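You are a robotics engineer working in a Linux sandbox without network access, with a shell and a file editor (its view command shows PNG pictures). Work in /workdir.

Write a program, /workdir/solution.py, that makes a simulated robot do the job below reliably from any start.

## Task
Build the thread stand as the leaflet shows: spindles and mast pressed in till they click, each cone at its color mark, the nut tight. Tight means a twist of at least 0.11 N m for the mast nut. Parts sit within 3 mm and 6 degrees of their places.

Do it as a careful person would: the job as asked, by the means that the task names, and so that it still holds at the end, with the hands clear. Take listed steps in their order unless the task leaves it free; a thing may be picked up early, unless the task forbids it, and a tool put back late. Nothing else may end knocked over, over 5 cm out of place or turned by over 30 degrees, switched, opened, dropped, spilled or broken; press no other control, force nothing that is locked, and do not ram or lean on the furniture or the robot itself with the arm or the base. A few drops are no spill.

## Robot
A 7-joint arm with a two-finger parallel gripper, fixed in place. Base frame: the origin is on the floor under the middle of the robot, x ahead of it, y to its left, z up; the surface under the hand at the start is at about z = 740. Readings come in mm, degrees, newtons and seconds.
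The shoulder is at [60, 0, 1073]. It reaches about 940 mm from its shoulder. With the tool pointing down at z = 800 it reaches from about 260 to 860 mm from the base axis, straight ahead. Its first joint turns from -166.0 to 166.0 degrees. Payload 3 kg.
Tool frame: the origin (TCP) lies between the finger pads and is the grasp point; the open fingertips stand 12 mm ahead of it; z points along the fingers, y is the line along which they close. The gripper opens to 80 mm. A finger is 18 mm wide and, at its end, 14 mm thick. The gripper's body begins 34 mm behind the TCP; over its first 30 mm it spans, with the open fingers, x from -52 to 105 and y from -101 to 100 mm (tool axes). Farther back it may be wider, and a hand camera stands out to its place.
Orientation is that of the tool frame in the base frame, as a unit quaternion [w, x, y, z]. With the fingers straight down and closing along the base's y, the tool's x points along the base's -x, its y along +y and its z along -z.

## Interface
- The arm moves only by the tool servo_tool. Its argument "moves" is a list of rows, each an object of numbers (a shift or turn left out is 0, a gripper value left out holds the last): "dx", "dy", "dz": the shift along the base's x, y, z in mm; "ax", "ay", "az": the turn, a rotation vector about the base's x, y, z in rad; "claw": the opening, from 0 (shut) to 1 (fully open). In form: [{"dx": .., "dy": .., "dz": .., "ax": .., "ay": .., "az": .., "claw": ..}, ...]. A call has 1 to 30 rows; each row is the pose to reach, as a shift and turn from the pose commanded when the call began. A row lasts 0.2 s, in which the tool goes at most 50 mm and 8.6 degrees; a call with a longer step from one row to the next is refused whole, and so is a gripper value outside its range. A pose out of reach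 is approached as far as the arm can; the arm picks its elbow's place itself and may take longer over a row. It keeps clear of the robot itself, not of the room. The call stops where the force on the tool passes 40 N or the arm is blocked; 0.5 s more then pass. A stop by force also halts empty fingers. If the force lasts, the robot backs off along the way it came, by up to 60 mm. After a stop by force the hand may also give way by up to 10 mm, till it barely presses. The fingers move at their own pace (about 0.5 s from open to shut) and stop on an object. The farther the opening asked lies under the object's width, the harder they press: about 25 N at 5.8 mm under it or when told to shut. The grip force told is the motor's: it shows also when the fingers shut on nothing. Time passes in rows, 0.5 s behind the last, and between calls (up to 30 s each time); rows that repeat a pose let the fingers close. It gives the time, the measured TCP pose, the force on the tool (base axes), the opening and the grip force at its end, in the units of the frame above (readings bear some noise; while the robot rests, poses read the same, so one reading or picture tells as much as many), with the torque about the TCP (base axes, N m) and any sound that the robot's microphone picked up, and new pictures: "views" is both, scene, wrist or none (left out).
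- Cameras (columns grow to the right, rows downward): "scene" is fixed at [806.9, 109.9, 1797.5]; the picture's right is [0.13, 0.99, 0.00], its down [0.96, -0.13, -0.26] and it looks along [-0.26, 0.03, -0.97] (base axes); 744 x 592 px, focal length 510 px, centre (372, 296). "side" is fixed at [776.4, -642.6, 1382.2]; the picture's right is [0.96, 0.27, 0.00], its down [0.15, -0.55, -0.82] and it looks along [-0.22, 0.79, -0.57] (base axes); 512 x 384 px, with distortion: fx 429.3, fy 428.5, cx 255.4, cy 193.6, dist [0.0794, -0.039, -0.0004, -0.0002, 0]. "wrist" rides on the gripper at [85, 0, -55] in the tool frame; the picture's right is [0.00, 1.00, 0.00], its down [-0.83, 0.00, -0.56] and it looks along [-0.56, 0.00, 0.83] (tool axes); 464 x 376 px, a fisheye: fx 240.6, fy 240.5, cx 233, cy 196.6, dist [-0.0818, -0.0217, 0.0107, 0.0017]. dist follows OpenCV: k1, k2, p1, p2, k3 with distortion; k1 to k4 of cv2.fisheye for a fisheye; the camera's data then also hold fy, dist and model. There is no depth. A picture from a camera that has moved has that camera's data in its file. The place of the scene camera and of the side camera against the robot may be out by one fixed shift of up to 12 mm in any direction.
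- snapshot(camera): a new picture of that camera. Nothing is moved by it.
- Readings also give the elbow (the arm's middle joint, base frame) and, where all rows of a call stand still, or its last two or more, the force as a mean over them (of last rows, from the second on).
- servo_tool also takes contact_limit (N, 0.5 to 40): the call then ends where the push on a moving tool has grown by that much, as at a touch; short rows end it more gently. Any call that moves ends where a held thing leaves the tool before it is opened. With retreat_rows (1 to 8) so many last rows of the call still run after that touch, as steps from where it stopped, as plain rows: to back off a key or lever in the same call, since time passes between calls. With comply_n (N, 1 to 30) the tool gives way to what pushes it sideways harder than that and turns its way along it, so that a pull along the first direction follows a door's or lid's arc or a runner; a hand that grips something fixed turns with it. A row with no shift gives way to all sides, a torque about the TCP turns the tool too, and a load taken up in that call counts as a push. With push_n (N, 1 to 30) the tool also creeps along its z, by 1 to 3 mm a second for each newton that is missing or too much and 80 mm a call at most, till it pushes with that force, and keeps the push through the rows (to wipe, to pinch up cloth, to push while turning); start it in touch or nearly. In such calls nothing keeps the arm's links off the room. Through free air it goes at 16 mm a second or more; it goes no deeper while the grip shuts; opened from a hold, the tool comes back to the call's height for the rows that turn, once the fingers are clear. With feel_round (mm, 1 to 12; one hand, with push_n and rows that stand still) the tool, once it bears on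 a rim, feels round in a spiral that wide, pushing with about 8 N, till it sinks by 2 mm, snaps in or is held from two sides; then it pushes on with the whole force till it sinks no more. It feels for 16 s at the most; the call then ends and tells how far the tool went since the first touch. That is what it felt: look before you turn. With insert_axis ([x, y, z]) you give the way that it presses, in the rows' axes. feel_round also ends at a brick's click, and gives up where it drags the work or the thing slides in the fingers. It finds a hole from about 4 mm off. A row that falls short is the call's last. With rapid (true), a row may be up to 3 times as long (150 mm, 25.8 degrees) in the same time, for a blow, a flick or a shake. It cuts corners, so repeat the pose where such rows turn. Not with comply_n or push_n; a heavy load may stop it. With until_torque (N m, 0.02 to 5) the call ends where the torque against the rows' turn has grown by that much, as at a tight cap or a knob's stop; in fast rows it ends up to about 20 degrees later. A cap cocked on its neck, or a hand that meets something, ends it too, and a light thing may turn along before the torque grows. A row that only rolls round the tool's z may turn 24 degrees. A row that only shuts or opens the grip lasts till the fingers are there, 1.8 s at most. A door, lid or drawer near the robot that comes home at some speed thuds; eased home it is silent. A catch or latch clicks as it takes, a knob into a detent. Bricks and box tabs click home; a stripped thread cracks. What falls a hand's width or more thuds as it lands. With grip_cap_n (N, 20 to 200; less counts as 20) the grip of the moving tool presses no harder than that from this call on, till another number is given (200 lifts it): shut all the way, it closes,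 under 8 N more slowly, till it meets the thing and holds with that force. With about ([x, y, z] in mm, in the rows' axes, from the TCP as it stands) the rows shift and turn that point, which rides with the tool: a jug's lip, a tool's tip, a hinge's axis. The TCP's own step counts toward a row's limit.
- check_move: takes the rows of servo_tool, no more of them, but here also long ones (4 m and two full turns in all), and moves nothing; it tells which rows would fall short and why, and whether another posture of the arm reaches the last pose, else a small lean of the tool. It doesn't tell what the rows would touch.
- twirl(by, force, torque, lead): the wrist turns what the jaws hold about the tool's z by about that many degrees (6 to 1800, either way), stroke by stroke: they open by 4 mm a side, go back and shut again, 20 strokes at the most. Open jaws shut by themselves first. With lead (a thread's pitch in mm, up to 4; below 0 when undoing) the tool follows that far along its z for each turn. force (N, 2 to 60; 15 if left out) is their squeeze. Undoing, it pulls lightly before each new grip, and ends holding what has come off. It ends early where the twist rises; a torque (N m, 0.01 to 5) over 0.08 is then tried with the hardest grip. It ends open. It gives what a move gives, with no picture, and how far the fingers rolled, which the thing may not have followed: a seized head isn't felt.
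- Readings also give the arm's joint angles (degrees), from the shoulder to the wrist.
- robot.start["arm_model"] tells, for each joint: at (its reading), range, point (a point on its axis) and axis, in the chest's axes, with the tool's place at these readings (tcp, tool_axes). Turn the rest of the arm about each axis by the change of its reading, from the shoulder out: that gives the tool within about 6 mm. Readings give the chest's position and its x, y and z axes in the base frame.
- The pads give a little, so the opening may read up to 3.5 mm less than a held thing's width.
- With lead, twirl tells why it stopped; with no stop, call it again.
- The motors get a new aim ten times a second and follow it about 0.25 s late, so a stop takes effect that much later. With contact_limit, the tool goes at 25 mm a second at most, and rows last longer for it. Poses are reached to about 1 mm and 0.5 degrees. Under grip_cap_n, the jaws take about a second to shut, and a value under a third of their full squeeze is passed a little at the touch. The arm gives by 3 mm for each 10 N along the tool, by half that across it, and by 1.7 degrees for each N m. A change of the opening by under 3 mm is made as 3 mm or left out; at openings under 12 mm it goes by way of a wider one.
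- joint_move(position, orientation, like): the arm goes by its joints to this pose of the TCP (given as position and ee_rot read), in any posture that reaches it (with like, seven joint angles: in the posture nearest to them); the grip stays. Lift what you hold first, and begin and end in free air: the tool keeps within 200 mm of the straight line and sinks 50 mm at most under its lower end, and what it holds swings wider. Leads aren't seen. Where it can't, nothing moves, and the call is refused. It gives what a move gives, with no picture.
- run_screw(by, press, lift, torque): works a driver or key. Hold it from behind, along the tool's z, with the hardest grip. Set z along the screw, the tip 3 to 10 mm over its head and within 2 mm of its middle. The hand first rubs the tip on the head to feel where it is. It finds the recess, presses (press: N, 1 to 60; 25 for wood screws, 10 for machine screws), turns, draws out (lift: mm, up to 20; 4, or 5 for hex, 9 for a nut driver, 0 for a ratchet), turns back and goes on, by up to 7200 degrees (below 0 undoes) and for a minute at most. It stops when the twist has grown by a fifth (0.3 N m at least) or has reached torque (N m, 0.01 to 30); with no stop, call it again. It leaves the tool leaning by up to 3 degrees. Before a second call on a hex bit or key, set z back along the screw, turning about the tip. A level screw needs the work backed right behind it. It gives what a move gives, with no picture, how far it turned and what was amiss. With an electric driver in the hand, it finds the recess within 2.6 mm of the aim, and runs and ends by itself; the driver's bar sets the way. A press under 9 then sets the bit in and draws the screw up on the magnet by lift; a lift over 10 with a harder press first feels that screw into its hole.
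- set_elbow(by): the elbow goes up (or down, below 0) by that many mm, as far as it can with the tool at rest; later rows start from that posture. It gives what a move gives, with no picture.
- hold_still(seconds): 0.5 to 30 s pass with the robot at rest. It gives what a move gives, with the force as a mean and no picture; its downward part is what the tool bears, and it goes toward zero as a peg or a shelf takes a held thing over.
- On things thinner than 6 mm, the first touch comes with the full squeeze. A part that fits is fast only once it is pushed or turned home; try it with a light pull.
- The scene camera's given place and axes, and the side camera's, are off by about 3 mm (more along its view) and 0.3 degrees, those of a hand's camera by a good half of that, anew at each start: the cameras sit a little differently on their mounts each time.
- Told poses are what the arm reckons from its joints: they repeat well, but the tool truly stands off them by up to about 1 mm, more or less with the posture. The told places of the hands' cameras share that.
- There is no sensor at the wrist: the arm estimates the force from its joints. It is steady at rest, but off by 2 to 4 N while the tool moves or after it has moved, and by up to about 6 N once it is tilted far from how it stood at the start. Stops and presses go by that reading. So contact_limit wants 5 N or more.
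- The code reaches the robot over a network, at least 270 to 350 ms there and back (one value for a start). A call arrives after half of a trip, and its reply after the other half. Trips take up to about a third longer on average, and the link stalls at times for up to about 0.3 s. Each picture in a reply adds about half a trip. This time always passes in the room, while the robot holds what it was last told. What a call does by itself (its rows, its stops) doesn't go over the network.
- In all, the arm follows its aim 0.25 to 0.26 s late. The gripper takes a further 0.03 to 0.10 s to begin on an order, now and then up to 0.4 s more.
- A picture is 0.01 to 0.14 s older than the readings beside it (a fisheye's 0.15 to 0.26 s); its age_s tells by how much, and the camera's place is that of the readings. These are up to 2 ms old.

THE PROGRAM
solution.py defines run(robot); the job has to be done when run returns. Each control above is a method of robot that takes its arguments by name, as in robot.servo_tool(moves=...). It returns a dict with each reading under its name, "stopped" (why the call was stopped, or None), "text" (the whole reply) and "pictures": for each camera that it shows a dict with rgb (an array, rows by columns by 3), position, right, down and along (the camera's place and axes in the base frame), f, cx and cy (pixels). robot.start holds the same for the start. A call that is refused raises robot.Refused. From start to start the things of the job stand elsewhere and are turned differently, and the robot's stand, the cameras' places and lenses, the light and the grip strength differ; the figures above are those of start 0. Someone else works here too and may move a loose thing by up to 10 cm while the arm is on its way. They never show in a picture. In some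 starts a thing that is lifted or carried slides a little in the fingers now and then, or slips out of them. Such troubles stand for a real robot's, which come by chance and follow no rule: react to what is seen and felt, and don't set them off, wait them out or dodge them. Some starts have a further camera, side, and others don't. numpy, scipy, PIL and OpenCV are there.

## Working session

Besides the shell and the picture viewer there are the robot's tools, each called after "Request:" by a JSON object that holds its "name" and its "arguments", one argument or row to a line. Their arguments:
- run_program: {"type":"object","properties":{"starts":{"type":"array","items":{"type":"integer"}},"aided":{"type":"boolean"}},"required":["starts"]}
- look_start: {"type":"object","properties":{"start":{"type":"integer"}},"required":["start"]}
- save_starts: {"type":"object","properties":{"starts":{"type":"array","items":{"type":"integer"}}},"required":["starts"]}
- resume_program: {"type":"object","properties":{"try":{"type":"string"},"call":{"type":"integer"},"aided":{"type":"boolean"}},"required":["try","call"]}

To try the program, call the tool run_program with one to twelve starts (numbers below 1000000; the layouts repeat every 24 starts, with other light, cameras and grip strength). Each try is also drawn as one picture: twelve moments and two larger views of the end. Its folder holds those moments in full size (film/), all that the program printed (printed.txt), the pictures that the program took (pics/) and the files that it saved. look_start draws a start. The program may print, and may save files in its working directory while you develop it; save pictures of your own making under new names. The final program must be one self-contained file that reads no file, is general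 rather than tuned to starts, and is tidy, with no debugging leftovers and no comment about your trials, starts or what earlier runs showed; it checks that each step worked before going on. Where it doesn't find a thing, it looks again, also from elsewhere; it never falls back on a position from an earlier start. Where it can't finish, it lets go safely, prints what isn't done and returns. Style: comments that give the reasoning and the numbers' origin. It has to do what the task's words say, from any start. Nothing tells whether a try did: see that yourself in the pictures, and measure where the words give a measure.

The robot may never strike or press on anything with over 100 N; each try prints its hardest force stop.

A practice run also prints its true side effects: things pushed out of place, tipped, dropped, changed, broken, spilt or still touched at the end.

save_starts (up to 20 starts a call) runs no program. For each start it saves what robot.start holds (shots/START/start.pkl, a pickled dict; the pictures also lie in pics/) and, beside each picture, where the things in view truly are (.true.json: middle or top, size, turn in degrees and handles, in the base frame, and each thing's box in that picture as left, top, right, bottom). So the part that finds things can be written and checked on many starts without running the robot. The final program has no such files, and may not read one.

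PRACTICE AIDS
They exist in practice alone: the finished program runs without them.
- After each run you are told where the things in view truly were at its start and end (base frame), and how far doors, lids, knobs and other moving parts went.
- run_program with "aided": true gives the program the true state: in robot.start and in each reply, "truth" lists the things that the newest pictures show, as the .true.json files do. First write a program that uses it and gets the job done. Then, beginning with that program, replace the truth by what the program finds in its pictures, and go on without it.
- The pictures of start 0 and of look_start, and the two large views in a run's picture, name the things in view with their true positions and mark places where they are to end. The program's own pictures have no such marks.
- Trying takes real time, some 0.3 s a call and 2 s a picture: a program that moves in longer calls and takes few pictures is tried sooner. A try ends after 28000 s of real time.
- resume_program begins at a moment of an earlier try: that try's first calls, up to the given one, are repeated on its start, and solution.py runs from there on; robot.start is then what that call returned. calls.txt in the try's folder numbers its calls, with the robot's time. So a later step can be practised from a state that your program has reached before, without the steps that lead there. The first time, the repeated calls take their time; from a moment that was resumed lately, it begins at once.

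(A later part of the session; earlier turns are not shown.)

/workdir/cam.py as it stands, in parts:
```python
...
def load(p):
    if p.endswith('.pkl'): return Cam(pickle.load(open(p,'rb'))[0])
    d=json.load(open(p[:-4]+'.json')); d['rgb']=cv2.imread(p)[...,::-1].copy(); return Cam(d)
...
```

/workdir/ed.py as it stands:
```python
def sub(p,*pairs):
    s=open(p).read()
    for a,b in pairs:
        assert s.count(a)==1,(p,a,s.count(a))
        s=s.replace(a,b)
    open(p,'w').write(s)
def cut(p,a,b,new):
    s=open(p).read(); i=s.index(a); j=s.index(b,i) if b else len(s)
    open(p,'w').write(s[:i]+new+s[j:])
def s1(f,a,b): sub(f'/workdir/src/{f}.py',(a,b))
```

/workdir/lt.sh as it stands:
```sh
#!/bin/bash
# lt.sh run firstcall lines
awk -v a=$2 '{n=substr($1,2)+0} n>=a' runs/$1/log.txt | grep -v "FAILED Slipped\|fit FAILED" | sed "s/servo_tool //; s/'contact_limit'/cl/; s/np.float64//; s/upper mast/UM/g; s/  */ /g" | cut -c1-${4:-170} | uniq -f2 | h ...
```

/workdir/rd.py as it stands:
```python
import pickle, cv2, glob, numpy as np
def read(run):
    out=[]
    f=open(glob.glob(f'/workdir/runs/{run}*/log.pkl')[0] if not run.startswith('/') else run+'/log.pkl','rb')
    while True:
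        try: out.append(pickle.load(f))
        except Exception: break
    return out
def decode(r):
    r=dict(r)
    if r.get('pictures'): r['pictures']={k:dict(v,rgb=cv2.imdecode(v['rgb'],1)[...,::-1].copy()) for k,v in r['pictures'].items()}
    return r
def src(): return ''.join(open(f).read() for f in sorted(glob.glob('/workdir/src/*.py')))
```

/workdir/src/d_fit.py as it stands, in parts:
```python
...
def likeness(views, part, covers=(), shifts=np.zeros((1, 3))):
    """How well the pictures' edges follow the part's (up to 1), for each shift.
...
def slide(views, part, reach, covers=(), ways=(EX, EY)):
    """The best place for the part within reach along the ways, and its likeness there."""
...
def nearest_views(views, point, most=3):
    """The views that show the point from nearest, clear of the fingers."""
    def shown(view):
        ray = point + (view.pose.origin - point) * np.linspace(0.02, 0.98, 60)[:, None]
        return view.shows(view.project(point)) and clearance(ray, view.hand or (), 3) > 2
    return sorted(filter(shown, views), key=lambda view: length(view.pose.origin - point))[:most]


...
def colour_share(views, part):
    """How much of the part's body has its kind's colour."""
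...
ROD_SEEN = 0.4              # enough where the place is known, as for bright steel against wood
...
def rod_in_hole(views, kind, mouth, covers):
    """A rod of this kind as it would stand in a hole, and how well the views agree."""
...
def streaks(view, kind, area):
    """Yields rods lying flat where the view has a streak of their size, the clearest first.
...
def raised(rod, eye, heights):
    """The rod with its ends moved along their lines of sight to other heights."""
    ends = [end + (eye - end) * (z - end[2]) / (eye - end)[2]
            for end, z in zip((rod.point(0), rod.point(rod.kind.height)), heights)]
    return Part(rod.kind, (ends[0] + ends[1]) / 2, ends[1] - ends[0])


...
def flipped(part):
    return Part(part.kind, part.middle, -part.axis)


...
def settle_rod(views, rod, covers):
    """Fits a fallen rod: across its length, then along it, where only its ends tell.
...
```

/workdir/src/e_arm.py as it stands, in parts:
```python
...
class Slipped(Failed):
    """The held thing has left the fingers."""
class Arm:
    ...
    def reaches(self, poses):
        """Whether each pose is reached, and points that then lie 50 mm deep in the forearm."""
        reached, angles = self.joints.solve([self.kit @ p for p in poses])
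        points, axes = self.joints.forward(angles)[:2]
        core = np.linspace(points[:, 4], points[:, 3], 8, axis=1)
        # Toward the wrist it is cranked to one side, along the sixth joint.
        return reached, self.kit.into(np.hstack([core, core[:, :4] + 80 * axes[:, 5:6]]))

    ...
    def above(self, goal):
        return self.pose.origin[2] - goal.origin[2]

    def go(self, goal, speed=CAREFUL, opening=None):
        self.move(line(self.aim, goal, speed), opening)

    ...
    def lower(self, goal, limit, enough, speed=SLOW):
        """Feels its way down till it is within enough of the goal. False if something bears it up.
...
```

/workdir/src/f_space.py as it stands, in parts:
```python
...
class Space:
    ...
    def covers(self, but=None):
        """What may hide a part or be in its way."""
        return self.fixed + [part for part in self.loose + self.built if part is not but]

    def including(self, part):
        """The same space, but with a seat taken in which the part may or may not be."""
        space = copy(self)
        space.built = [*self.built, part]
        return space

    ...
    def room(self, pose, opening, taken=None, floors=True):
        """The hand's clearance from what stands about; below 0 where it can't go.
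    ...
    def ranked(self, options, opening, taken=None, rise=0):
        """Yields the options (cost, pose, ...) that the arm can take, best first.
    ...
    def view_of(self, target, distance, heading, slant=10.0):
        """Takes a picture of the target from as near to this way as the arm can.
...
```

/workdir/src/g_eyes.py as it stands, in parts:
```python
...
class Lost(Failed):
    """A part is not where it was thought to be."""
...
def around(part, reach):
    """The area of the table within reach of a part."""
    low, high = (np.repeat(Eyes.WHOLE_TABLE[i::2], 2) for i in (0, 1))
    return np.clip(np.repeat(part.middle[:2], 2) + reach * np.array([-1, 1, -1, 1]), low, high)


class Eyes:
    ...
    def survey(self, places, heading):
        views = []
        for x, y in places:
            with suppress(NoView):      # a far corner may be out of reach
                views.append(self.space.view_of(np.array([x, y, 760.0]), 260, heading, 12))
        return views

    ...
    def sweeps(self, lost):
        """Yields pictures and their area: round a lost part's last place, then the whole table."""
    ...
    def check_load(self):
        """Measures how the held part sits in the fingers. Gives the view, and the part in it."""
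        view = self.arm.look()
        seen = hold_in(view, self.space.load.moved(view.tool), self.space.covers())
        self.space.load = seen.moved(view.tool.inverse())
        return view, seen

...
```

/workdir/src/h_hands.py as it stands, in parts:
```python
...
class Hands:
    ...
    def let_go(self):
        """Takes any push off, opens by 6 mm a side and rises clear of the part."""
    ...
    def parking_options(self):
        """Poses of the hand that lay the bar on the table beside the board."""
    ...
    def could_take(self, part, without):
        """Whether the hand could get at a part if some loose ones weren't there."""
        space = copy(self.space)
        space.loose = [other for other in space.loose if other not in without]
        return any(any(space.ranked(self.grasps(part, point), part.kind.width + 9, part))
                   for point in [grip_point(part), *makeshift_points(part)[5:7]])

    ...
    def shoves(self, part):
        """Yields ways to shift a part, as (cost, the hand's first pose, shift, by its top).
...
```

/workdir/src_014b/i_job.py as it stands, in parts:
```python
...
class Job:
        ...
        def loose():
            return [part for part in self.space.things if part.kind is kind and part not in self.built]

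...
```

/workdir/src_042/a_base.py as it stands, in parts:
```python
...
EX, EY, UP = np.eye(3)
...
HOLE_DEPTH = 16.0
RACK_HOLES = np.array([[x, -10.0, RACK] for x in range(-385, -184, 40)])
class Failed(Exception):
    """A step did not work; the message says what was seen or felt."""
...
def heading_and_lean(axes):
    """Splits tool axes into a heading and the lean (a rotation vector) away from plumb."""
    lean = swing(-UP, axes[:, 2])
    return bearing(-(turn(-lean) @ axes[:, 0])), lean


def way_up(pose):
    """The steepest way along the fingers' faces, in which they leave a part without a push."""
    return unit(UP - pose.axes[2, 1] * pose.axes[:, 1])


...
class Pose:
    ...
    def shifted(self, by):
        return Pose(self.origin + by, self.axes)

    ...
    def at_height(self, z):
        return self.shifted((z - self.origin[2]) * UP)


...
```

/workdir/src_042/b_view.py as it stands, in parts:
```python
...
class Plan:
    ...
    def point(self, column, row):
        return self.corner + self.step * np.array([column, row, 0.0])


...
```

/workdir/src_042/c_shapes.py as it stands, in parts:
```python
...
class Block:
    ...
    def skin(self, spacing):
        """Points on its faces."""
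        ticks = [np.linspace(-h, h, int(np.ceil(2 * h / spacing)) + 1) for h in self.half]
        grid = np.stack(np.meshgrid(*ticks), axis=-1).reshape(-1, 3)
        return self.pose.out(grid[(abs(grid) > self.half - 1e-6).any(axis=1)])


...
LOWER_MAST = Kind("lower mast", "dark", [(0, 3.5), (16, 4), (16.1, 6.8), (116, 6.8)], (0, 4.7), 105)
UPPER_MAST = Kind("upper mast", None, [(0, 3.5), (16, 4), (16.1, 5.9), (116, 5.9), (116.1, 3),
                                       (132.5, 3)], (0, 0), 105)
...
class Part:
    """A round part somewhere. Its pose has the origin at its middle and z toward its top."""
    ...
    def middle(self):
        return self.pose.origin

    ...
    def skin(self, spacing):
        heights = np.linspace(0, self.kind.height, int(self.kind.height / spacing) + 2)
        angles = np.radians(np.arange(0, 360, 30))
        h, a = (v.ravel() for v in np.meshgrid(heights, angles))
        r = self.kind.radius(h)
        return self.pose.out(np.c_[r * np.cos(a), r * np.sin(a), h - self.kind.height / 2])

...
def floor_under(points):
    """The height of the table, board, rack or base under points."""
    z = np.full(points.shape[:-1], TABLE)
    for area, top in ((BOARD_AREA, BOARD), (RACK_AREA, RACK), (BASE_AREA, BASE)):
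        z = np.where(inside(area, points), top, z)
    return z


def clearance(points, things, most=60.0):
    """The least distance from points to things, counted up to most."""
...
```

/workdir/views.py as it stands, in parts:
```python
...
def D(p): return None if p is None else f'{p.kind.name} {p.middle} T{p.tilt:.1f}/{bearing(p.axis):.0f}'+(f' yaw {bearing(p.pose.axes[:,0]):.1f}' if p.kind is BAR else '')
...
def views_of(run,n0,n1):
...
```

View /workdir/v/a.png

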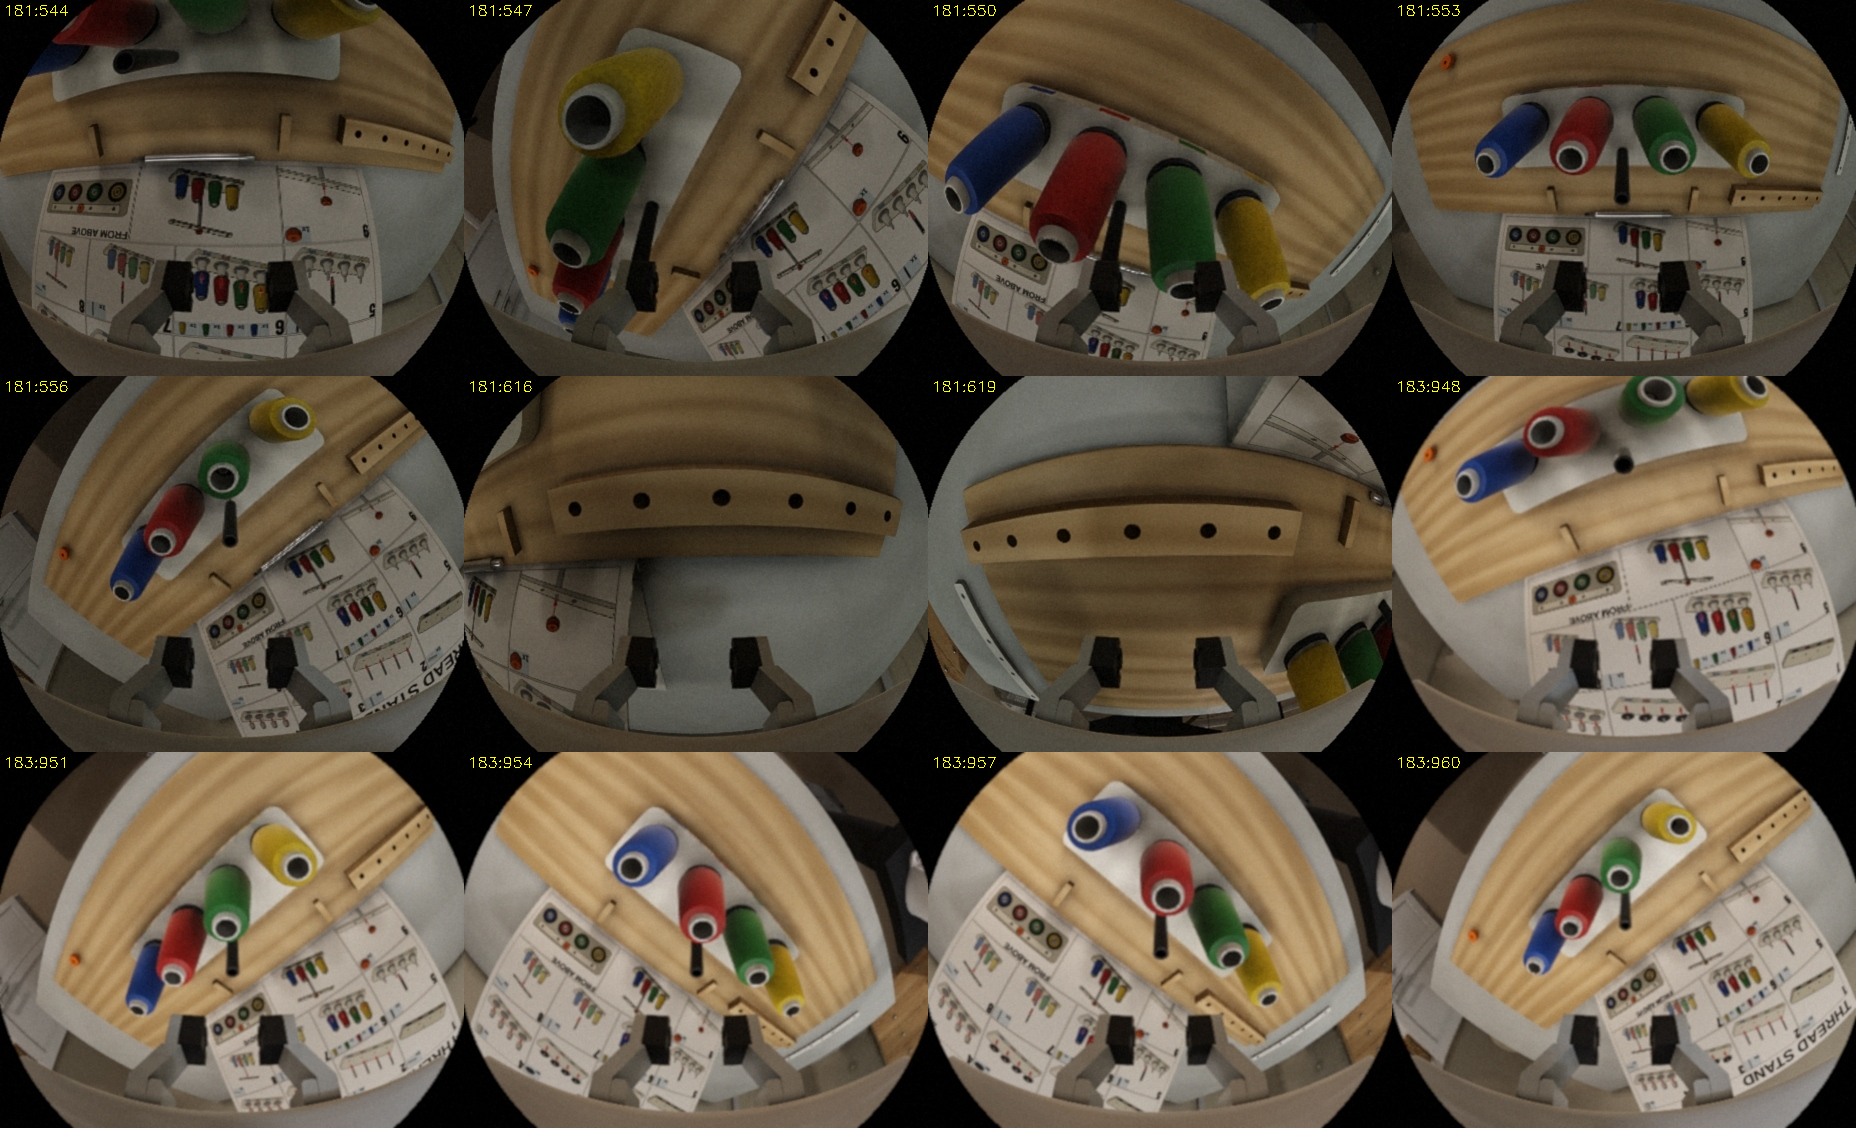

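```bash
cd /workdir; cat views.py; grep -n "LEAFLET" src/*.py; sed -n '/^def fixtures/,/^def /p' src/c_shapes.py; sed -n '/^def floor_under/,/^def /p' src/c_shapes.py; grep -n "_AREA *=" src/*.py; sed -n 1,55p src/d_fit.py; sed -n 181,209p src/d_fit.py; ls runs/054_start183; python3 - <<'E'
import cv2,glob,numpy as np
ims=[cv2.imread(sorted(glob.glob(f'runs/054_start{s}/film/*'))[-1]) for s in (183,186)]
print(ims[0].shape)
cv2.imwrite('v/b.png',np.vstack(ims))
E
```

```text
"""views_of(run, n0, n1) -> (job, views) for offline replay of wrist pictures with call numbers n0..n1"""
from rd import *
exec(src())
np.set_printoptions(precision=1, suppress=True, linewidth=200)
K={k.name:k for k in (SPINDLE,LOWER_MAST,UPPER_MAST,PAD,HOLDER,NUT,BAR,*CONES.values())}
def thing(t):
    p=Bar(t[1]) if t[0]=='guide bar' else Part(K[t[0]],t[1]); p.pose=Pose(t[1],t[2]); return p
def D(p): return None if p is None else f'{p.kind.name} {p.middle} T{p.tilt:.1f}/{bearing(p.axis):.0f}'+(f' yaw {bearing(p.pose.axes[:,0]):.1f}' if p.kind is BAR else '')
class FakeRobot:
    class Refused(Exception): pass
    def check_move(s,**k): return dict(text='')
def views_of(run,n0,n1):
    L=read(run); rb=FakeRobot(); rb.start=L[0][2]; job=Job(rb); views=[]; pic=None; S=None; last=None; n=0
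    for name,kw,r in L:
        if name=='state':
            if kw['n']<=n1: S=kw; 
            n=kw['n']
        if n>n1: break
        if 'position' in r and name!='check_move': last=r
        if name=='snapshot' and 'wrist' in r['pictures']: pic=r
        if name=='tag' and kw['name']=='look' and n0<=kw['n']<=n1:
            v=View(decode(pic)['pictures']['wrist'],Pose(*kw['kit']),kw['mount'],kw['white']); t=Pose(*kw['tool'])
            f,b,_=hand_blocks(kw['opening'],t); v.hand,v.tool,v.n=f+b[:3],t,kw['n']; views.append(v)
    a=job.arm; a.set_frame(Pose(*S['kit'])); a.note(last); a.aim=Pose(*S['aim']); a.mount,a.white=S['mount'],S['white']
    steps=seats_for(('yellow','green','red','blue')); job.seats=steps; job.space.stand=[s.part for s in steps]
    job.space.built=[s.part for s in steps[:len(steps)-S['nleft']]]; job.space.loose=[thing(t) for t in S['things']]
    job.space.load=S['load'] and thing(S['load']); job.lost=S['lost'] and thing(S['lost']); job.hands.width=S['width']
    return job,views
src/a_base.py:30:LEAFLET_AREA = (-225, 225, 28, 330)
src/d_fit.py:246:    return sign * ~inside(LEAFLET_AREA, plan.points), plan      # it shows pictures of the parts
src/d_fit.py:366:             if not inside(LEAFLET_AREA, hole) and clearance(hole[None], covers, 9) > 5]
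src/d_fit.py:397:    free = plan.valid & ~inside(LEAFLET_AREA, plan.points, -8)
def fixtures():
    """What isn't handled: (the floors, the leaflet, what is fixed to the board).

    The table is taken to go on, as the robot's stand is as high.
    """
    floors = [Block((-3000, 3000, -3000, 3000, 0, TABLE)), Block((*BOARD_AREA, 700, BOARD)),
              Block((*BASE_AREA, 700, BASE))]
    # The leaflet leans back by 32 degrees from the board's rear edge.
    leaflet = Block((-213, 213, 0, 60, -10, 302), Pose([0, 34, BOARD], turn(-32 * EX)))
    rests = [Block((x - 5, x + 5, -20, 20, BOARD, 765)) for x in (-100, 100)]
    return floors, leaflet, [Block((*RACK_AREA, 700, RACK)), *rests]


def floor_under(points):
def floor_under(points):
    """The height of the table, board, rack or base under points."""
    z = np.full(points.shape[:-1], TABLE)
    for area, top in ((BOARD_AREA, BOARD), (RACK_AREA, RACK), (BASE_AREA, BASE)):
        z = np.where(inside(area, points), top, z)
    return z


def clearance(points, things, most=60.0):
src/a_base.py:27:TABLE_AREA = (-555, 555, -340, 330)                # x from, x to, y from, y to
src/a_base.py:28:BOARD_AREA = (-410, 410, -285, 35)
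src/a_base.py:29:BASE_AREA = (-152, 152, -163, -63)
src/a_base.py:30:LEAFLET_AREA = (-225, 225, 28, 330)


# ---------------------------------------------------------------------------- seeing parts

def edges_in(view, part, covers=()):
    """The part's edges that the view shows: points, tangents, and which of them are bold."""
    eye = view.pose.origin
    points, tangents, bold = part.outline(eye)
    shown = view.shows(view.project(points))
    toward = unit(eye - points)[:, None]
    # Walk from each point toward the camera and see whether something is in the way.
    shown &= part.distance(points[:, None] + toward * np.array([[3], [8], [20]])).min(axis=1) > -0.7
    steps = np.linspace(0.01, 0.95, 40)[:, None]
    rays = points[:, None] + (eye - points)[:, None] * steps
    middle_ray = part.middle + (eye - part.middle) * steps
    for cover in [*covers, *(view.hand or ())]:
        if cover.distance(middle_ray).min() < part.extent + 5:
            shown &= cover.distance(rays).min(axis=1) > 0.3
    return points[shown], tangents[shown], bold[shown], bold[shown].sum() / max(bold.sum(), 1)


def normals_in(view, points, tangents):
    pixels = view.project(points)
    along = unit(view.project(points + 0.2 * tangents) - pixels)
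    return pixels, np.c_[-along[:, 1], along[:, 0]]


def likeness(views, part, covers=(), shifts=np.zeros((1, 3))):
    """How well the pictures' edges follow the part's (up to 1), for each shift.

    Creases count only where they help, as the light may leave them unseen.
    """
    total, weights = np.zeros(len(shifts)), 0.0
    for view in views:
        points, tangents, bold, share = edges_in(view, part, covers)
        if bold.sum() < 8:
            continue
        _, n = normals_in(view, points, tangents)
        doubled = np.c_[n[:, 0] ** 2 - n[:, 1] ** 2, 2 * n[:, 0] * n[:, 1]]
        match = (sample(view.edges, view.project(points + shifts[:, None])) * doubled).sum(axis=2)
        total += share * np.maximum(match[:, bold].mean(axis=1), match.mean(axis=1))
        weights += share
    return total / max(weights, 0.6)


def slide(views, part, reach, covers=(), ways=(EX, EY)):
    """The best place for the part within reach along the ways, and its likeness there."""
    steps = int(min(reach / 1.2, 12) if len(ways) > 1 else 2 * reach)       # to each side
    ticks = np.linspace(-reach, reach, 2 * steps + 1)
    shifts = np.array(list(product(ticks, repeat=len(ways)))) @ np.array(ways)
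    scores = likeness(views, part, covers, shifts)
    best = (scores - 0.04 * (np.linalg.norm(shifts, axis=1) / reach) ** 2).argmax()
    return part.shifted(shifts[best]), float(scores[best])


def stands_out(view, rod):
    """How much of a rod's length differs in the picture from what is on both its sides.

    Steel mirrors what is round it, so it has no colour of its own.
    """
    across = unit(np.cross(rod.axis, view.pose.origin - rod.middle))
    radius = rod.kind.width / 2
    offsets = np.r_[-radius - 3, radius + 3, radius * np.array([-0.5, 0, 0.5])]
    points = np.linspace(rod.point(5), rod.point(rod.kind.height - 5), 30)
    pixels = view.project(points + offsets[:, None, None] * across)
    tone = np.log(view.colours(pixels) + DARK) @ TONE
    ridge = np.maximum(((tone[2:] - tone[0]) * (tone[2:] - tone[1])).sum(axis=2).max(axis=0), 0)
    return float(np.mean(ridge / (ridge + 0.08 ** 2)))


def colour_share(views, part):
    """How much of the part's body has its kind's colour."""
    kind = part.kind
    if kind.rod:
        return float(np.mean([stands_out(view, part) for view in views]))
    points = np.array([part.point(h) + part.pose.axes @ compass(a) * 0.7 * kind.radius(h)
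                       for h in kind.height * np.array([0.25, 0.5, 0.7])
                       for a in range(0, 360, 45)])
    return max(float(view.has_colour(kind.colour, points).mean()) for view in views)


SEEN, SURE = 0.55, 0.72     # likeness: a part scores about 0.85, and what isn't one under 0.5
ROD_SEEN = 0.4              # enough where the place is known, as for bright steel against wood

calls.txt
film
film.png
log.pkl
log.txt
pics
printed.txt
solution.py
(400, 640, 3)
```

View /workdir/v/b.png

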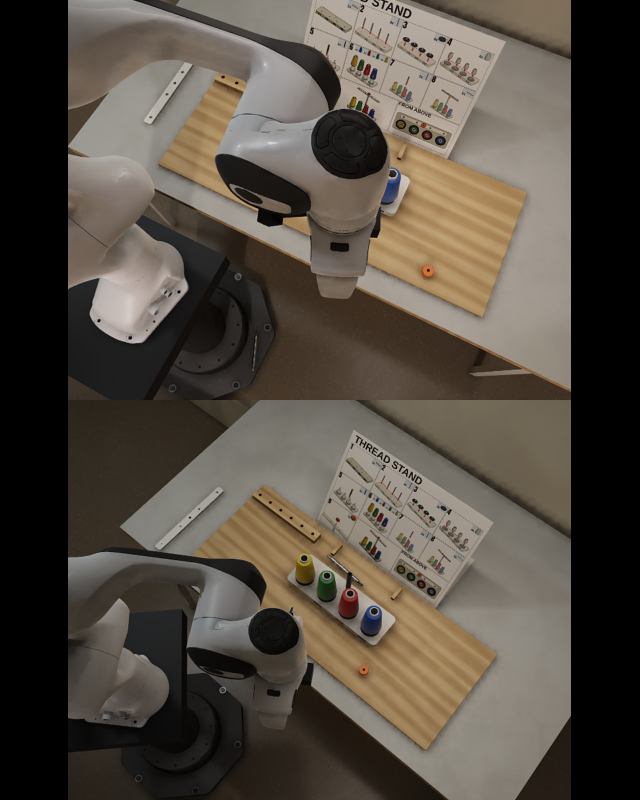

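```bash
cd /workdir; grep -n "guide bar" runs/054_start558/log.txt | cut -c1-220 | head -24; cat > /tmp/p.py <<'E'
from views import *
import re
n=[int(re.match(r'\[(\d+)',l).group(1)) for l in open('runs/054_start558/log.txt') if 'no room to set' in l][0]
job,v=views_of('054_start558',n,n)
L=job.space.load
print(n,L.pose.origin,L.pose.axes.round(2), job.arm.shoulder, job.arm.angles)
ops=job.hands.parking_options()
for c,p in ops:
    print(round(c,1),p.origin,heading_and_lean(p.axes),job.arm.reaches([p,p.at_height(870),p.at_height(980)])[0],[round(job.space.room(p.shifted(d*UP),32),1) for d in (0,2.5,5,8)])
E
OMP_NUM_THREADS=1 timeout 300 python3 - < /tmp/p.py | head -24
```

```text
9:[41 t70] noted guide bar [' [  0.2  -0.6 765.7] T0.1/-7 yaw 0.1 true-est [-0.7  1.  -0.7] T0']
17:[63 t129] look_at guide bar [  0.5   0.2 766.9] T0.3/-178 yaw -0.1 L 0.89 was [-0.3 -0.8 -1.2] true-est [-1.   0.2 -1.9] T0
18:[66 t133] look_again guide bar [  0.1   0.1 765.2] T0.2/-6 yaw -0.1 L 0.9 was [0.4 0.1 1.7] true-est [-0.6  0.3 -0.2] T0
20:[71 t140] TOOK guide bar head 180 lean 16 slant 0 op 21.8 27.6 load [0.3 0.  5.6]
21:[73 t144] DROP guide bar row 11 of 25 foot [-201.8 -168.4  788.3] way [-27.9   0.   -2.3]
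23:[73 t144] guide bar: it slipped out of the fingers
24:[85 t164] noted guide bar [' [-192.6 -170.6  771.1] T4.6/-148 yaw 32.5 true-est [ 0.1  0.  -0.1] T6']
25:[88 t171] look_at guide bar [-192.6 -170.4  771.5] T4.6/-148 yaw 32.6 L 0.87 was [-0.  -0.2 -0.4] true-est [ 0.1 -0.2 -0.5] T6
26:[88 t171] SEARCH guide bar [-192.6 -170.4  771.5] T4.6/-148 yaw 32.6
27:[93 t176] look_at guide bar [-193.1 -170.9  772.7] T4.0/-148 yaw 32.5 L 0.87 was [ 0.5  0.5 -1.2] true-est [ 0.5  0.3 -1.7] T6
28:[97 t180] look_again guide bar [-193.1 -170.8  771.8] T4.5/-148 yaw 32.5 L 0.79 was [ 0.1 -0.1  0.9] true-est [ 0.6  0.2 -0.8] T6
30:[103 t188] TOOK guide bar head 33 lean 5 slant 0 op 21.3 27.8 load [-0.2  0.   0. ]
32:[103 t188] guide bar: there is no room to set it down
34:[104 t189] guide bar: there is no room to set it down
36:[105 t191] guide bar: there is no room to set it down
38:[106 t193] guide bar: there is no room to set it down
40:[107 t195] guide bar: there is no room to set it down
42:[108 t197] guide bar: there is no room to set it down
44:[109 t199] guide bar: there is no room to set it down
46:[110 t201] guide bar: there is no room to set it down
48:[111 t203] guide bar: there is no room to set it down
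50:[112 t205] guide bar: there is no room to set it down
52:[113 t207] guide bar: there is no room to set it down
54:[114 t209] guide bar: there is no room to set it down
103 [-0.2  0.   0. ] [[-1. -0. -0.]
 [-0.  1.  0.]
 [ 0.  0. -1.]] [-220.8 -771.8 1072.9] [ 86.8  28.    1.  118.3  -8.1  31.4  62. ]
-4.1 [-500.  -190.2  744. ] (90.00000000002977, array([ 0.,  0., -0.])) [ True  True  True] [-1.0, -1.0, -1.0, -1.0]
-2.8 [-500.  -189.8  744. ] (-89.99999999997024, array([-0., -0.,  0.])) [ True  True  True] [-1.0, -1.0, -1.0, -1.0]
-3.9 [-500.  -150.2  744. ] (90.00000000002977, array([ 0.,  0., -0.])) [ True  True  True] [-1.0, -1.0, -1.0, -1.0]
-2.5 [-500.  -149.8  744. ] (-89.99999999997024, array([-0., -0.,  0.])) [ True  True  True] [-1.0, -1.0, -1.0, -1.0]
-3.6 [-500.  -110.2  744. ] (90.00000000002977, array([ 0.,  0., -0.])) [ True  True  True] [-1.0, -1.0, -1.0, -1.0]
-2.3 [-500.  -109.8  744. ] (-89.99999999997024, array([-0., -0.,  0.])) [ True  True  True] [-1.0, -1.0, -1.0, -1.0]
-3.4 [-500.   -70.2  744. ] (90.00000000002977, array([ 0.,  0., -0.])) [ True  True  True] [-1.0, -1.0, -1.0, -1.0]
-2.0 [-500.   -69.8  744. ] (-89.99999999997024, array([-0., -0.,  0.])) [ True  True  True] [-1.0, -1.0, -1.0, -1.0]
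-1.7 [-475.  -190.2  744. ] (90.00000000002977, array([ 0.,  0., -0.])) [ True  True  True] [-1.0, -1.0, -1.0, -1.0]
-0.3 [-475.  -189.8  744. ] (-89.99999999997024, array([-0., -0.,  0.])) [ True  True  True] [-1.0, -1.0, -1.0, -1.0]
-1.5 [-475.  -150.2  744. ] (90.00000000002977, array([ 0.,  0., -0.])) [ True  True  True] [-1.0, -1.0, -1.0, -1.0]
-0.1 [-475.  -149.8  744. ] (-89.99999999997024, array([-0., -0.,  0.])) [ True  True  True] [-1.0, -1.0, -1.0, -1.0]
-1.2 [-475.  -110.2  744. ] (90.00000000002977, array([ 0.,  0., -0.])) [ True  True  True] [-1.0, -1.0, -1.0, -1.0]
0.2 [-475.  -109.8  744. ] (-89.99999999997024, array([-0., -0.,  0.])) [ True  True  True] [-1.0, -1.0, -1.0, -1.0]
-1.0 [-475.   -70.2  744. ] (90.00000000002977, array([ 0.,  0., -0.])) [ True  True  True] [-1.0, -1.0, -1.0, -1.0]
0.5 [-475.   -69.8  744. ] (-89.99999999997024, array([-0., -0.,  0.])) [ True  True  True] [-1.0, -1.0, -1.0, -1.0]
-1.8 [ 475.  -190.2  744. ] (90.00000000002977, array([ 0.,  0., -0.])) [False False False] [-1.0, -1.0, -1.0, -1.0]
1.3 [ 475.  -189.8  744. ] (-89.99999999997024, array([-0., -0.,  0.])) [False False False] [-1.0, -1.0, -1.0, -1.0]
-1.6 [ 475.  -150.2  744. ] (90.00000000002977, array([ 0.,  0., -0.])) [False False False] [-1.0, -1.0, -1.0, -1.0]
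1.6 [ 475.  -149.8  744. ] (-89.99999999997024, array([-0., -0.,  0.])) [False False False] [-1.0, -1.0, -1.0, -1.0]
-1.5 [ 475.  -110.2  744. ] (90.00000000002977, array([ 0.,  0., -0.])) [False False False] [-1.0, -1.0, -1.0, -1.0]
```

```bash
cd /workdir; cp -r src src_054; cat > /tmp/p.py <<'E'
from ed import *
s1('h_hands',"for drop in (0, 2.5, 5, 8)]","for drop in (0, 2.5, 5, 7.5, 10)]")
s1('h_hands','''        arm.go(arm.aim.shifted(lift * way_up(grasp)), 10)
        if lying:
            eyes.check_load()
''','''        arm.go(arm.aim.shifted(lift * way_up(grasp)), 10)
        if lying:
            eyes.check_load()
        elif self.hangs_by_stud:        # too poor a hold to set out with, so back it goes
            arm.lower(grasp.shifted(STUD_SLIDE * part.axis), 7, 2)
            self.let_go()
            raise Lost("it slid through the fingers down to its stud", part)

    @property
    def hangs_by_stud(self):
        return self.space.load.kind is UPPER_MAST and self.arm.opening < self.width - 4.5
''')
s1('h_hands','''ANY_SLANT = (-100, 55)
''','''ANY_SLANT = (-100, 55)
STUD_SLIDE = 23     # from the fingertips to the shoulder of a well held upper mast
''')
s1('h_hands','''                raise Slipped("the fingers are empty")
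''','''                raise Slipped("the fingers are empty")
            if self.hangs_by_stud:
                space.load = space.load.shifted(-STUD_SLIDE * space.load.axis)
                self.width = arm.opening
''')
s1('i_job','''        self.hands.let_go()
        if not clicked:
            raise Lost("it has not clicked yet and needs a new hold from above", seat.part)
''','''        standing = seat.part.shifted(np.clip(arm.above(goal), 0, HOLE_DEPTH / 2) * UP)
        self.hands.let_go()
        if not clicked:
            space.loose.append(standing)
            raise Failed("it has not clicked yet and needs a new hold from above")
''')
s1('g_eyes','''        if score > ROD_SEEN:
            return [rod]
''','''        if score > 0.7 * ROD_SEEN:      # a close look will tell
            return [rod]
''')
s1('g_eyes','''    def survey(self, places, heading):
        views = []
        for x, y in places:
            with suppress(NoView):      # a far corner may be out of reach
                views.append(self.space.view_of(np.array([x, y, 760.0]), 260, heading, 12))
        return views

''','')
s1('g_eyes','''class Eyes:
''','''def survey(space, places, heading):
    views = []
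    for x, y in places:
        with suppress(NoView):      # a far corner may be out of reach
            views.append(space.view_of(np.array([x, y, 760.0]), 260, heading, 12))
    return views


class Eyes:
''')
s1('g_eyes',"views += self.survey(self.SURVEY, 90)","views += survey(self.space, self.SURVEY, 90)")
s1('g_eyes','''    def sweeps(self, lost):
        """Yields pictures and their area: round a lost part's last place, then the whole table."""
        if lost is not None:
            space, views, place = self.space, [], np.r_[lost.middle[:2], 765]
            ways = [(place, 220, *way) for way in ((90, 5), (45, 28), (135, 28))]
            if lost.kind is UPPER_MAST:     # in the lower mast it would stand as high as the hand
                mast = next(part for part in space.stand if part.kind is UPPER_MAST)
                space = space.including(mast)
                ways += [(mast.middle, *way) for way in self.FRONT]
            for way in ways:
                with suppress(NoView):
                    views.append(space.view_of(*way))
            yield views, around(lost, 190)
        yield self.survey(self.SURVEY + self.GAP, 90), self.WHOLE_TABLE
        yield self.survey(self.SURVEY + self.GAP + self.RIM, 30), self.WHOLE_TABLE
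''','''    def sweeps(self, kind, lost):
        """Yields pictures and their area: round a lost part's last place, then the whole table."""
        space, views, ways = self.space, [], []
        if kind is UPPER_MAST:      # in the lower mast it would stand as high as the hand
            mast = next(part for part in space.stand if part.kind is UPPER_MAST)
            space, ways = space.including(mast), [(mast.middle, *way) for way in self.FRONT]
        if lost is not None:
            place = np.r_[lost.middle[:2], 765]
            for way in [(place, 220, *way) for way in ((90, 5), (45, 28), (135, 28))] + ways:
                with suppress(NoView):
                    views.append(space.view_of(*way))
            yield views, around(lost, 190)
        yield survey(space, self.SURVEY + self.GAP, 90), self.WHOLE_TABLE
        yield survey(space, self.SURVEY + self.GAP + self.RIM, 30), self.WHOLE_TABLE
''')
s1('g_eyes',"in self.sweeps(lost):","in self.sweeps(kind, lost):")
E
python3 - < /tmp/p.py; grep -n "survey\|sweeps" *.py | grep -v "^solution\|^final" | head; cat build.sh; cat tail_inj2.py; cat mkres.py; sed -n '/^def follow_up/,/^def dragged/p' src/d_fit.py;  sed -n '/^def settle(/,/^def stands/p' src/d_fit.py; ./lt.sh 054_start178 750 16
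```

```text
prof.py:40:                out.append(([a,b]+[v for v in V if v.name=='survey' and length(v.pose.origin-t['at'])<330],np.r_[t['at'][:2],z]))
t.py:11:    V=load(s); S=[v for v in V if v.name in('survey','marks')]; t=time.process_time(); known=fixtures()[2:]+[Part.standing(SPINDLE,[x,-10,749]) for x in (-385,-345,-305,-265)]+[Part.standing(LOWER_MAST,[-225,-10,751]),Part.standing(UPPER_MAST,[-185,-10,751])]
t2.py:8:T={(t['name'],tuple(t['centre'])):t for v in V if v.name in('survey','marks') for t in v.truth}
tail_data.py:16:        tag('survey',sp.view_of(np.array([x,y,760.]),260,90,12))
tail_data.py:18:    print('survey done',robot.t)
#!/bin/bash
# build.sh final | build.sh dev [tail.py]
cd /workdir
if [ "$1" = final ]; then cat src/*.py > solution.py; else cat src/*.py dev_wrap.py $2 > solution.py; fi
python3 -c "import ast;ast.parse(open('/workdir/solution.py').read())" && wc -l solution.py
python3 -m pyflakes solution.py 2>/dev/null

# ---- practice only: the whole job, with carried parts let fall at random
import random as _rnd
_follow = Arm.follow
_INJ = dict(todo=None, out=[])
def _follow2(self, path, opening=None, **options):
    sp = _R.job.space
    if _INJ['todo'] is not None and sp.load is not None and len(path) >= 5 and not options and opening is None:
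        n = min(len(path), 30) - 3
        if _INJ['todo'] >= n:
            _INJ['todo'] -= n
        else:
            k = _INJ['todo'] + 1; _INJ['todo'] = None
            part = path[:k + 2]; rows = self.rows(part)
            rows[k]['claw'] = min(1.0, (_R.job.hands.width + 7) / 80)
            self.note(self.robot.servo_tool(moves=rows)); self.aim = part[-1]
            h = sp.load.moved(path[k - 1]); _log('DROP', h.kind.name, 'row', k, 'of', len(path), 'foot', h.point(0), 'way', path[k].origin - path[k - 1].origin)
            _INJ['out'].append(h.kind.name.split()[-1])
            return 'the held thing left the tool'
    return _follow(self, path, opening, **options)
Arm.follow = _follow2
_take = Hands.take
def _take2(self, part, seat):
    _INJ['todo'] = None
    _take(self, part, seat)
    p = 0.4 if part.kind in (BAR, NUT, UPPER_MAST, LOWER_MAST) else 0.17
    _INJ['todo'] = _INJ['rnd'].randint(0, 12) if _INJ['rnd'].random() < p else None
Hands.take = _take2
def run(robot):
    robot = _Rec(robot); robot.job = job = Job(robot)
    import builtins; pr = builtins.print; said = []
    globals()['print'] = lambda *a: (_log(*a), said.append(' '.join(map(str, a))))
    seed = int(abs(robot.start['position'][0]) * 10 + robot.start['pictures']['scene']['rgb'].sum()) % 100003
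    _INJ['rnd'] = _rnd.Random(seed)
    try:
        job.run()
    except Exception:
        _log(_tb.format_exc()); pr(_tb.format_exc()[-300:])
    pr('drops', ' '.join(_INJ['out']), '|', ' '.join(s for s in said if s[0].isupper())[:150], 'time', round(robot.t), 'real', round(_tm.time() - robot.t0))
"""mkres.py run call [nleft] -> tail_res.py: the state after that call, for resume_program (append own tail defining after(job))."""
import sys,pickle,base64
from rd import *
run,call=sys.argv[1],int(sys.argv[2]); L=read(run)
st={k:v for k,v in L[0][2].items() if k in('arm_model','chest position','chest axes')}
off=0
if L[0][0]=='start' and 'offset' in L[0][1]: off=L[0][1]['offset']
S=[k for n,k,r in L if n=='state' and k['n']==call]
if S: S=S[0]
else:
    S=dict([k for n,k,r in L if n=='tag' and k['n']<=call][-1],nleft=int(sys.argv[3]),load=None,last_place=None,aim=None,old=True)
def plain(x):
    if isinstance(x,np.ndarray): return x.tolist()
    if isinstance(x,dict): return {k:plain(v) for k,v in x.items()}
    if isinstance(x,(list,tuple)): return [plain(v) for v in x]
    if isinstance(x,np.generic): return x.item()
    return x
open('tail_res.py','w').write(f'''
_S, _ST, _CALL = {plain(S)!r}, {plain(st)!r}, {call}
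_K = {{k.name: k for k in (SPINDLE, LOWER_MAST, UPPER_MAST, PAD, HOLDER, NUT, BAR, *CONES.values())}}
def _thing(t):
    p = Bar(t[1]) if t[0] == 'guide bar' else Part(_K[t[0]], t[1]); p.pose = Pose(t[1], t[2]); return p
def after(job):
    job.prepare = lambda: None; job.run()
def run(robot):
    robot.start = dict(_ST, **robot.start)
    robot = _Rec(robot); robot.n = _CALL; job = Job(robot); a = job.arm
    a.set_frame(Pose(*_S['kit'])); a.mount, a.white = np.array(_S['mount']), np.array(_S['white'])
    if _S['aim']: a.aim = Pose(*_S['aim'])
    steps = seats_for(('yellow', 'green', 'red', 'blue')); done = len(steps) - _S['nleft']
    job.space.stand = [s.part for s in steps]
    job.seats, job.space.built = steps, [s.part for s in steps[:done]]
    if _S.get('old'): _S['things'] = [t for t in _S['things'] if not inside(BASE_AREA, np.array(t[1]))]
    job.space.loose = [_thing(t) for t in _S['things']]; job.space.load = _S['load'] and _thing(_S['load']); job.hands.width = _S.get('width', 0)
    job.lost = _S.get('lost') and _thing(_S['lost'])
    if job.space.load: job.space.load.squash = _S.get('squash') or 1.0
    robot.job = job
    try: after(job)
    except Exception:
        _log(_tb.format_exc()); print(_tb.format_exc()[-700:])
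    print('calls', robot.n, 'time', round(robot.t), 'real', round(_tm.time() - robot.t0))
''')
def follow_up(views, part, covers):
    """The part as the views show it at about its last place, and its likeness."""
    best = settle(views, slide(views, part, 4, covers)[0], covers)
    if best[1] < SURE and not part.kind.rod and part.kind is not BAR:
        best = max(best, recognise(views, part.kind, part.middle, 10, covers), key=lambda t: t[1])
    return best


def hold_in(view, held, covers):
    """A held part as the hand camera shows it. It may have slid or swung between the pads."""
    tool, score = view.tool, likeness([view], held, covers)[0]

    def slid(part):
        if part.kind is not PAD:    # after 24 mm a rod hangs by the very fingertips
            return slide([view], part, 24, covers, (part.axis,))
        # Both ways look much alike from the camera, but a pinched disc mostly rolls sideways.
        sideways, outward = (slide([view], part, 8, covers, (way,)) for way in tool.axes.T[::2])
        return outward if outward[1] > sideways[1] + 0.08 else sideways

    tried = [(held, score + 0.08), slid(held)]
    if max(score, tried[1][1]) < SEEN + 0.05 and held.kind is not BAR:
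        for angle in range(-60, 61, 6):
            swung, swung_score = slid(held.turned(angle * tool.axes[:, 1], tool.out(5 * UP)))
            tried.append((swung, swung_score - 0.05 - abs(angle) / 600))
    seen = max(tried, key=lambda pair: pair[1])[0]
    if held.kind is not PAD:    # pinched foam has no shape that is exact enough to fit
        spread = (0.7, 0.2, 1.0, 0.7, 2.5, 0.7 if held.kind is BAR else 2.5)
        seen = fit([view], seen, spread, covers, tool.axes, tool.origin)
    # The hold as reckoned is better than this one picture unless they clearly differ.
    differs = length(seen.point(0) - held.point(0)) > 2 or angle_between(seen.axis, held.axis) > 4
    return seen if differs and likeness([view], seen, covers)[0] > max(ROD_SEEN, score) else held


def dragged(views, slab, covers):
def settle(views, part, covers=()):
    """Fits a part that is nearly placed, held to stand where it seems to. Gives its likeness."""
    if part.kind.rod and part.tilt < 10:        # on the bottom of a hole, with a little play
        part = fit(views, part, (1.5, 1.5, 0.3, 0.7, 0.7, 1), covers, pivot=part.point(0))
        return part, likeness(views, part, covers)[0]
    if part.kind.rod:
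        part = settle_rod(views, part, covers)
        return part, likeness(views, part, covers)[0]
    if part.kind is BAR:        # too narrow to show its roll
        part = fit(views, part, (4, 4, 3, 0.1, 2, 5), covers, part.pose.axes)
        return part, likeness(views, part, covers)[0]
    free = fit(views, part, (4, 4, 3, 8, 8, 8), covers)
    free_score, foot = likeness(views, free, covers)[0], free.point(0)
    floor = floor_under(foot + np.array([EX, -EX, EY, -EY]) * 0.35 * part.kind.radii[0])
    gap = abs(foot[2] - floor[0])       # one picture from above may be out by 7 mm in this
    if free.tilt < 9 and np.ptp(floor) == 0 and gap < 8:
        standing = copy(free)
        standing.pose = Pose([*free.middle[:2], floor[0] + part.kind.height / 2],
                             turn(swing(free.axis, UP)) @ free.pose.axes)
        standing = fit(views, standing, (3, 3, 0.6, 0.01, 0.01, 3), covers)
        score = likeness(views, standing, covers)[0]
        if (free.tilt < 4 and gap < 4) or score > free_score - 0.03:
            return standing, score
    return free, free_score


def stands_out(view, rod):
[750 t1314] {cl: 7} z 765.6 F [ 1.3 3.3 -0.9] op 29.1 []
[751 t1316] {cl: 5} z 764.0 F [ 1.4 3.6 -0.9] op 29.1 ['stopped in row 6: touch']
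[755 t1323] check_load UM L 0.37 -> 0.37 shift [-0. -0. -0.] foot [ 0. -0. -0.] turn [ 0. -0. -0.] 
[755 t1323] TOOK UM head 120 lean 25 slant -65 op 10.8 42.8 load [ 4.3 -0. 9. ]
[758 t1328] check_load UM L 0.48 -> 0.48 shift [ 0. 0. -0.] foot [-0. 0. 0.] turn [ 0. -0. -0.] 
[759 t1331] brought UM ('head 105 lean 65', 'goal z', (959.9), 'short', 0, 'off', array([0.1, 0.2]))
[760 t1334] {cl: 7} z 960.4 F [-3.6 0.2 -0.5] op 10.8 ['stopped in row 8: touch']
[761 t1335] {cl: 7} z 960.4 F [-3.6 0.4 -0.8] op 10.8 ['stopped in row 3: touch']
[763 t1338] UM: it has not clicked yet and needs a new hold from above
[779 t1360] noted UM []
[839 t1501] SEARCH False
[863 t1560] noted UM []
[899 t1641] noted UM [' [-242.9 -2. 772.9] T90.0/1 ']
[904 t1686] look_at FAILED Failed the hand has met something UM [-242.9 -2. 772.9] T90.0/1
[904 t1686] search FAILED Failed the hand has met something
[904 t1686] UM: the hand has met something
```

```bash
cd /workdir; grep -h -A3 "needs a new hold" runs/0[3-5]*/log.txt | grep "noted" | cut -c1-150 | head -30; cat > /tmp/p.py <<'E'
from views import *
job,v=views_of('054_start178',766,779)
known=job.space.floors[2:]+job.space.covers()
lm=[p for p in job.space.built if p.kind is LOWER_MAST][0]
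for m in (*RACK_HOLES,lm.point(116)):
    r,s=rod_in_hole(v,UPPER_MAST,m,known); print(D(r),round(s,2))
for run,a,b in (('054_start183',945,961),('054_start181',539,557)):
  job,v=views_of(run,a,b)
  known=job.space.floors[2:]+job.space.covers()
  print([round(rod_in_hole(v,UPPER_MAST,m,known)[1],2) for m in (*RACK_HOLES,lm.point(116))])
E
OMP_NUM_THREADS=1 timeout 400 python3 - < /tmp/p.py
```

```text
[228 t1539] noted upper mast [' [ -0.6 -81.5 922. ] T0.1/-173 ']
[304 t1664] noted upper mast [' [ -0.2 -81.1 922.6] T0.2/-151 ']
[645 t1172] noted lower mast [' [ -0.  -80.8 813.9] T0.2/-154 ']
[730 t1231] noted upper mast [' [ 35.6 -14.1 754.9] T90.0/48 ']
[1063 t1924] noted upper mast []
[1087 t1973] noted upper mast [' [-480.2   -9.3  754.7] T97.7/94 ']
[408 t799] noted spindle [' [ 111.9 -126.7  801.7] T0.4/-166 ']
[220 t384] noted spindle [' [ -37.5 -126.8  803. ] T0.2/164 ']
[395 t664] noted spindle [' [-112.8 -127.   802. ] T0.1/-130 ']
[210 t358] noted spindle [' [-112.  -127.2  802.4] T0.1/113 ']
[266 t452] noted spindle [' [ 112.1 -126.7  801.2] T0.4/173 ']
[269 t485] noted spindle [' [-112.4 -126.9  801.6] T0.4/-176 ']
[417 t687] noted lower mast [' [ 38.4 -90.  777.8] T90.0/151 ']
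[462 t805] noted lower mast [' [  0.  -81.2 813.6] T0.1/-180 ']
[779 t1360] noted upper mast []
[803 t1419] noted upper mast []
[839 t1501] noted upper mast []
[707 t1322] noted lower mast [' [ -0.2 -81.  813.6] T0.3/-104 ']
[960 t1662] noted upper mast []
[984 t1720] noted upper mast []
[1020 t1799] noted upper mast []
[389 t769] noted spindle [' [ -37.5 -127.1  801.6] T0.2/168 true-est [ 0.3  0.5 -1.6] T180']
[428 t836] noted spindle [' [ -37.4 -127.4  801.2] T0.3/-129 true-est [ 0.3  0.8 -1.2] T180']
upper mast [-383.7   -9.3  817.3] T0.2/29 0.06
upper mast [-344.6  -11.2  817.2] T0.4/-78 0.08
upper mast [-305.3  -10.8  817.3] T0.1/-104 0.07
upper mast [-266.1  -11.4  817.3] T0.5/-112 0.07
upper mast [-227.1  -10.8  817.3] T0.4/-170 0.06
upper mast [-184.7   -9.3  817.3] T0.7/21 0.12
upper mast [  0.8 -79.3 924.5] T0.7/35 0.34
[np.float64(0.0), np.float64(-0.01), np.float64(0.05), np.float64(0.02), np.float64(0.04), np.float64(0.07), np.float64(0.05)]
[np.float64(0.12), np.float64(0.04), np.float64(-0.02), np.float64(0.12), np.float64(0.09), np.float64(0.1), np.float64(0.09)]
```

```bash
cd /workdir; cat > /tmp/p.py <<'E'
from ed import *
s1('i_job','''        standing = seat.part.shifted(np.clip(arm.above(goal), 0, HOLE_DEPTH / 2) * UP)
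''','')
s1('i_job','''            space.loose.append(standing)
''','''            space.loose.append(seat.part.shifted(2 * UP))       # as it stands on the catch
''')
E
python3 - < /tmp/p.py
cat > /tmp/p.py <<'E'
from views import *
_,E=views_of('054_start181',0,60)
E=E[7:]
print([v.n for v in E])
job,V=views_of('054_start181',539,557)
covers=job.space.floors[2:]+job.space.covers()
area=around(job.lost,190); kind=UPPER_MAST
for view in V:
    for rod in islice(streaks(view, kind, area), 12):
        eye = view.pose.origin
        flat = raised(rod, eye, [floor_under(rod.middle) + kind.width / 2] * 2)
        if flat.middle[1]>15: print(view.n,D(flat),round(slide([view], flat, 2.5, covers)[1],2), round(likeness(nearest_views(E, flat.middle), flat, covers)[0],2))
g=Part(kind,[-8,29,755],EX)
near=nearest_views(V,g.middle)
for g in (g,flipped(g)):
  r=settle_rod(near,slide(near,g,8,covers)[0],covers); print(D(r),likeness(near,r,covers),colour_share(near,r),likeness(nearest_views(E,r.middle),r,covers),colour_share(nearest_views(E,r.middle),r),clearance(r.skin(10),covers,0),[v.n for v in near])
job.space.loose.append(r)
print(job.hands.could_take(r,[r]))
for o in islice(job.space.ranked(job.hands.shoves(r),0,r),5): print(o[0],o[1].origin,o[2],o[3])
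E
OMP_NUM_THREADS=1 timeout 550 python3 - < /tmp/p.py
```

```text
[25, 28, 31, 34, 37, 40, 43, 46, 49, 53, 56]
544 upper mast [  7.4  28.3 754.9] T90.0/0 0.27 0.1
544 upper mast [-13.1  18.1 754.9] T90.0/0 0.23 0.04
544 upper mast [-66.2  32.4 754.9] T90.0/174 0.04 0.17
547 upper mast [-80.4  33.3 754.9] T90.0/174 0.4 0.21
550 upper mast [106.1  19.9 754.9] T90.0/0 0.24 0.14
553 upper mast [ -4.   30.  754.9] T90.0/0 0.34 0.05
553 upper mast [-18.2  19.8 754.9] T90.0/0 0.12 0.17
556 upper mast [ -2.9  28.9 754.9] T90.0/0 0.35 0.08
556 upper mast [-17.1  18.7 754.9] T90.0/0 0.27 0.11
upper mast [ -9.2  25.5 754.9] T90.0/1 [0.4] 0.8293970227241516 [0.2] 0.764970064163208 0.0 [544, 547, 556]
upper mast [ -9.2  30.2 754.9] T90.0/178 [0.4] 0.9055295785268148 [0.1] 0.8223157326380411 -0.5834121100956615 [544, 547, 556]
False
52.003859188894374 [ 74.9  21.8 764.2] [-20.    0.5   0. ] False
52.152120715127616 [ 74.9  21.8 764.2] [-40.   1.   0.] False
52.37451300447748 [ 74.9  21.8 764.2] [-70.    1.8   0. ] False
52.67103605694396 [ 74.9  21.8 764.2] [-110.     2.9    0. ] False
52.07191500106581 [ 75.1  24.  764.2] [-160.    0.    0.] False
```

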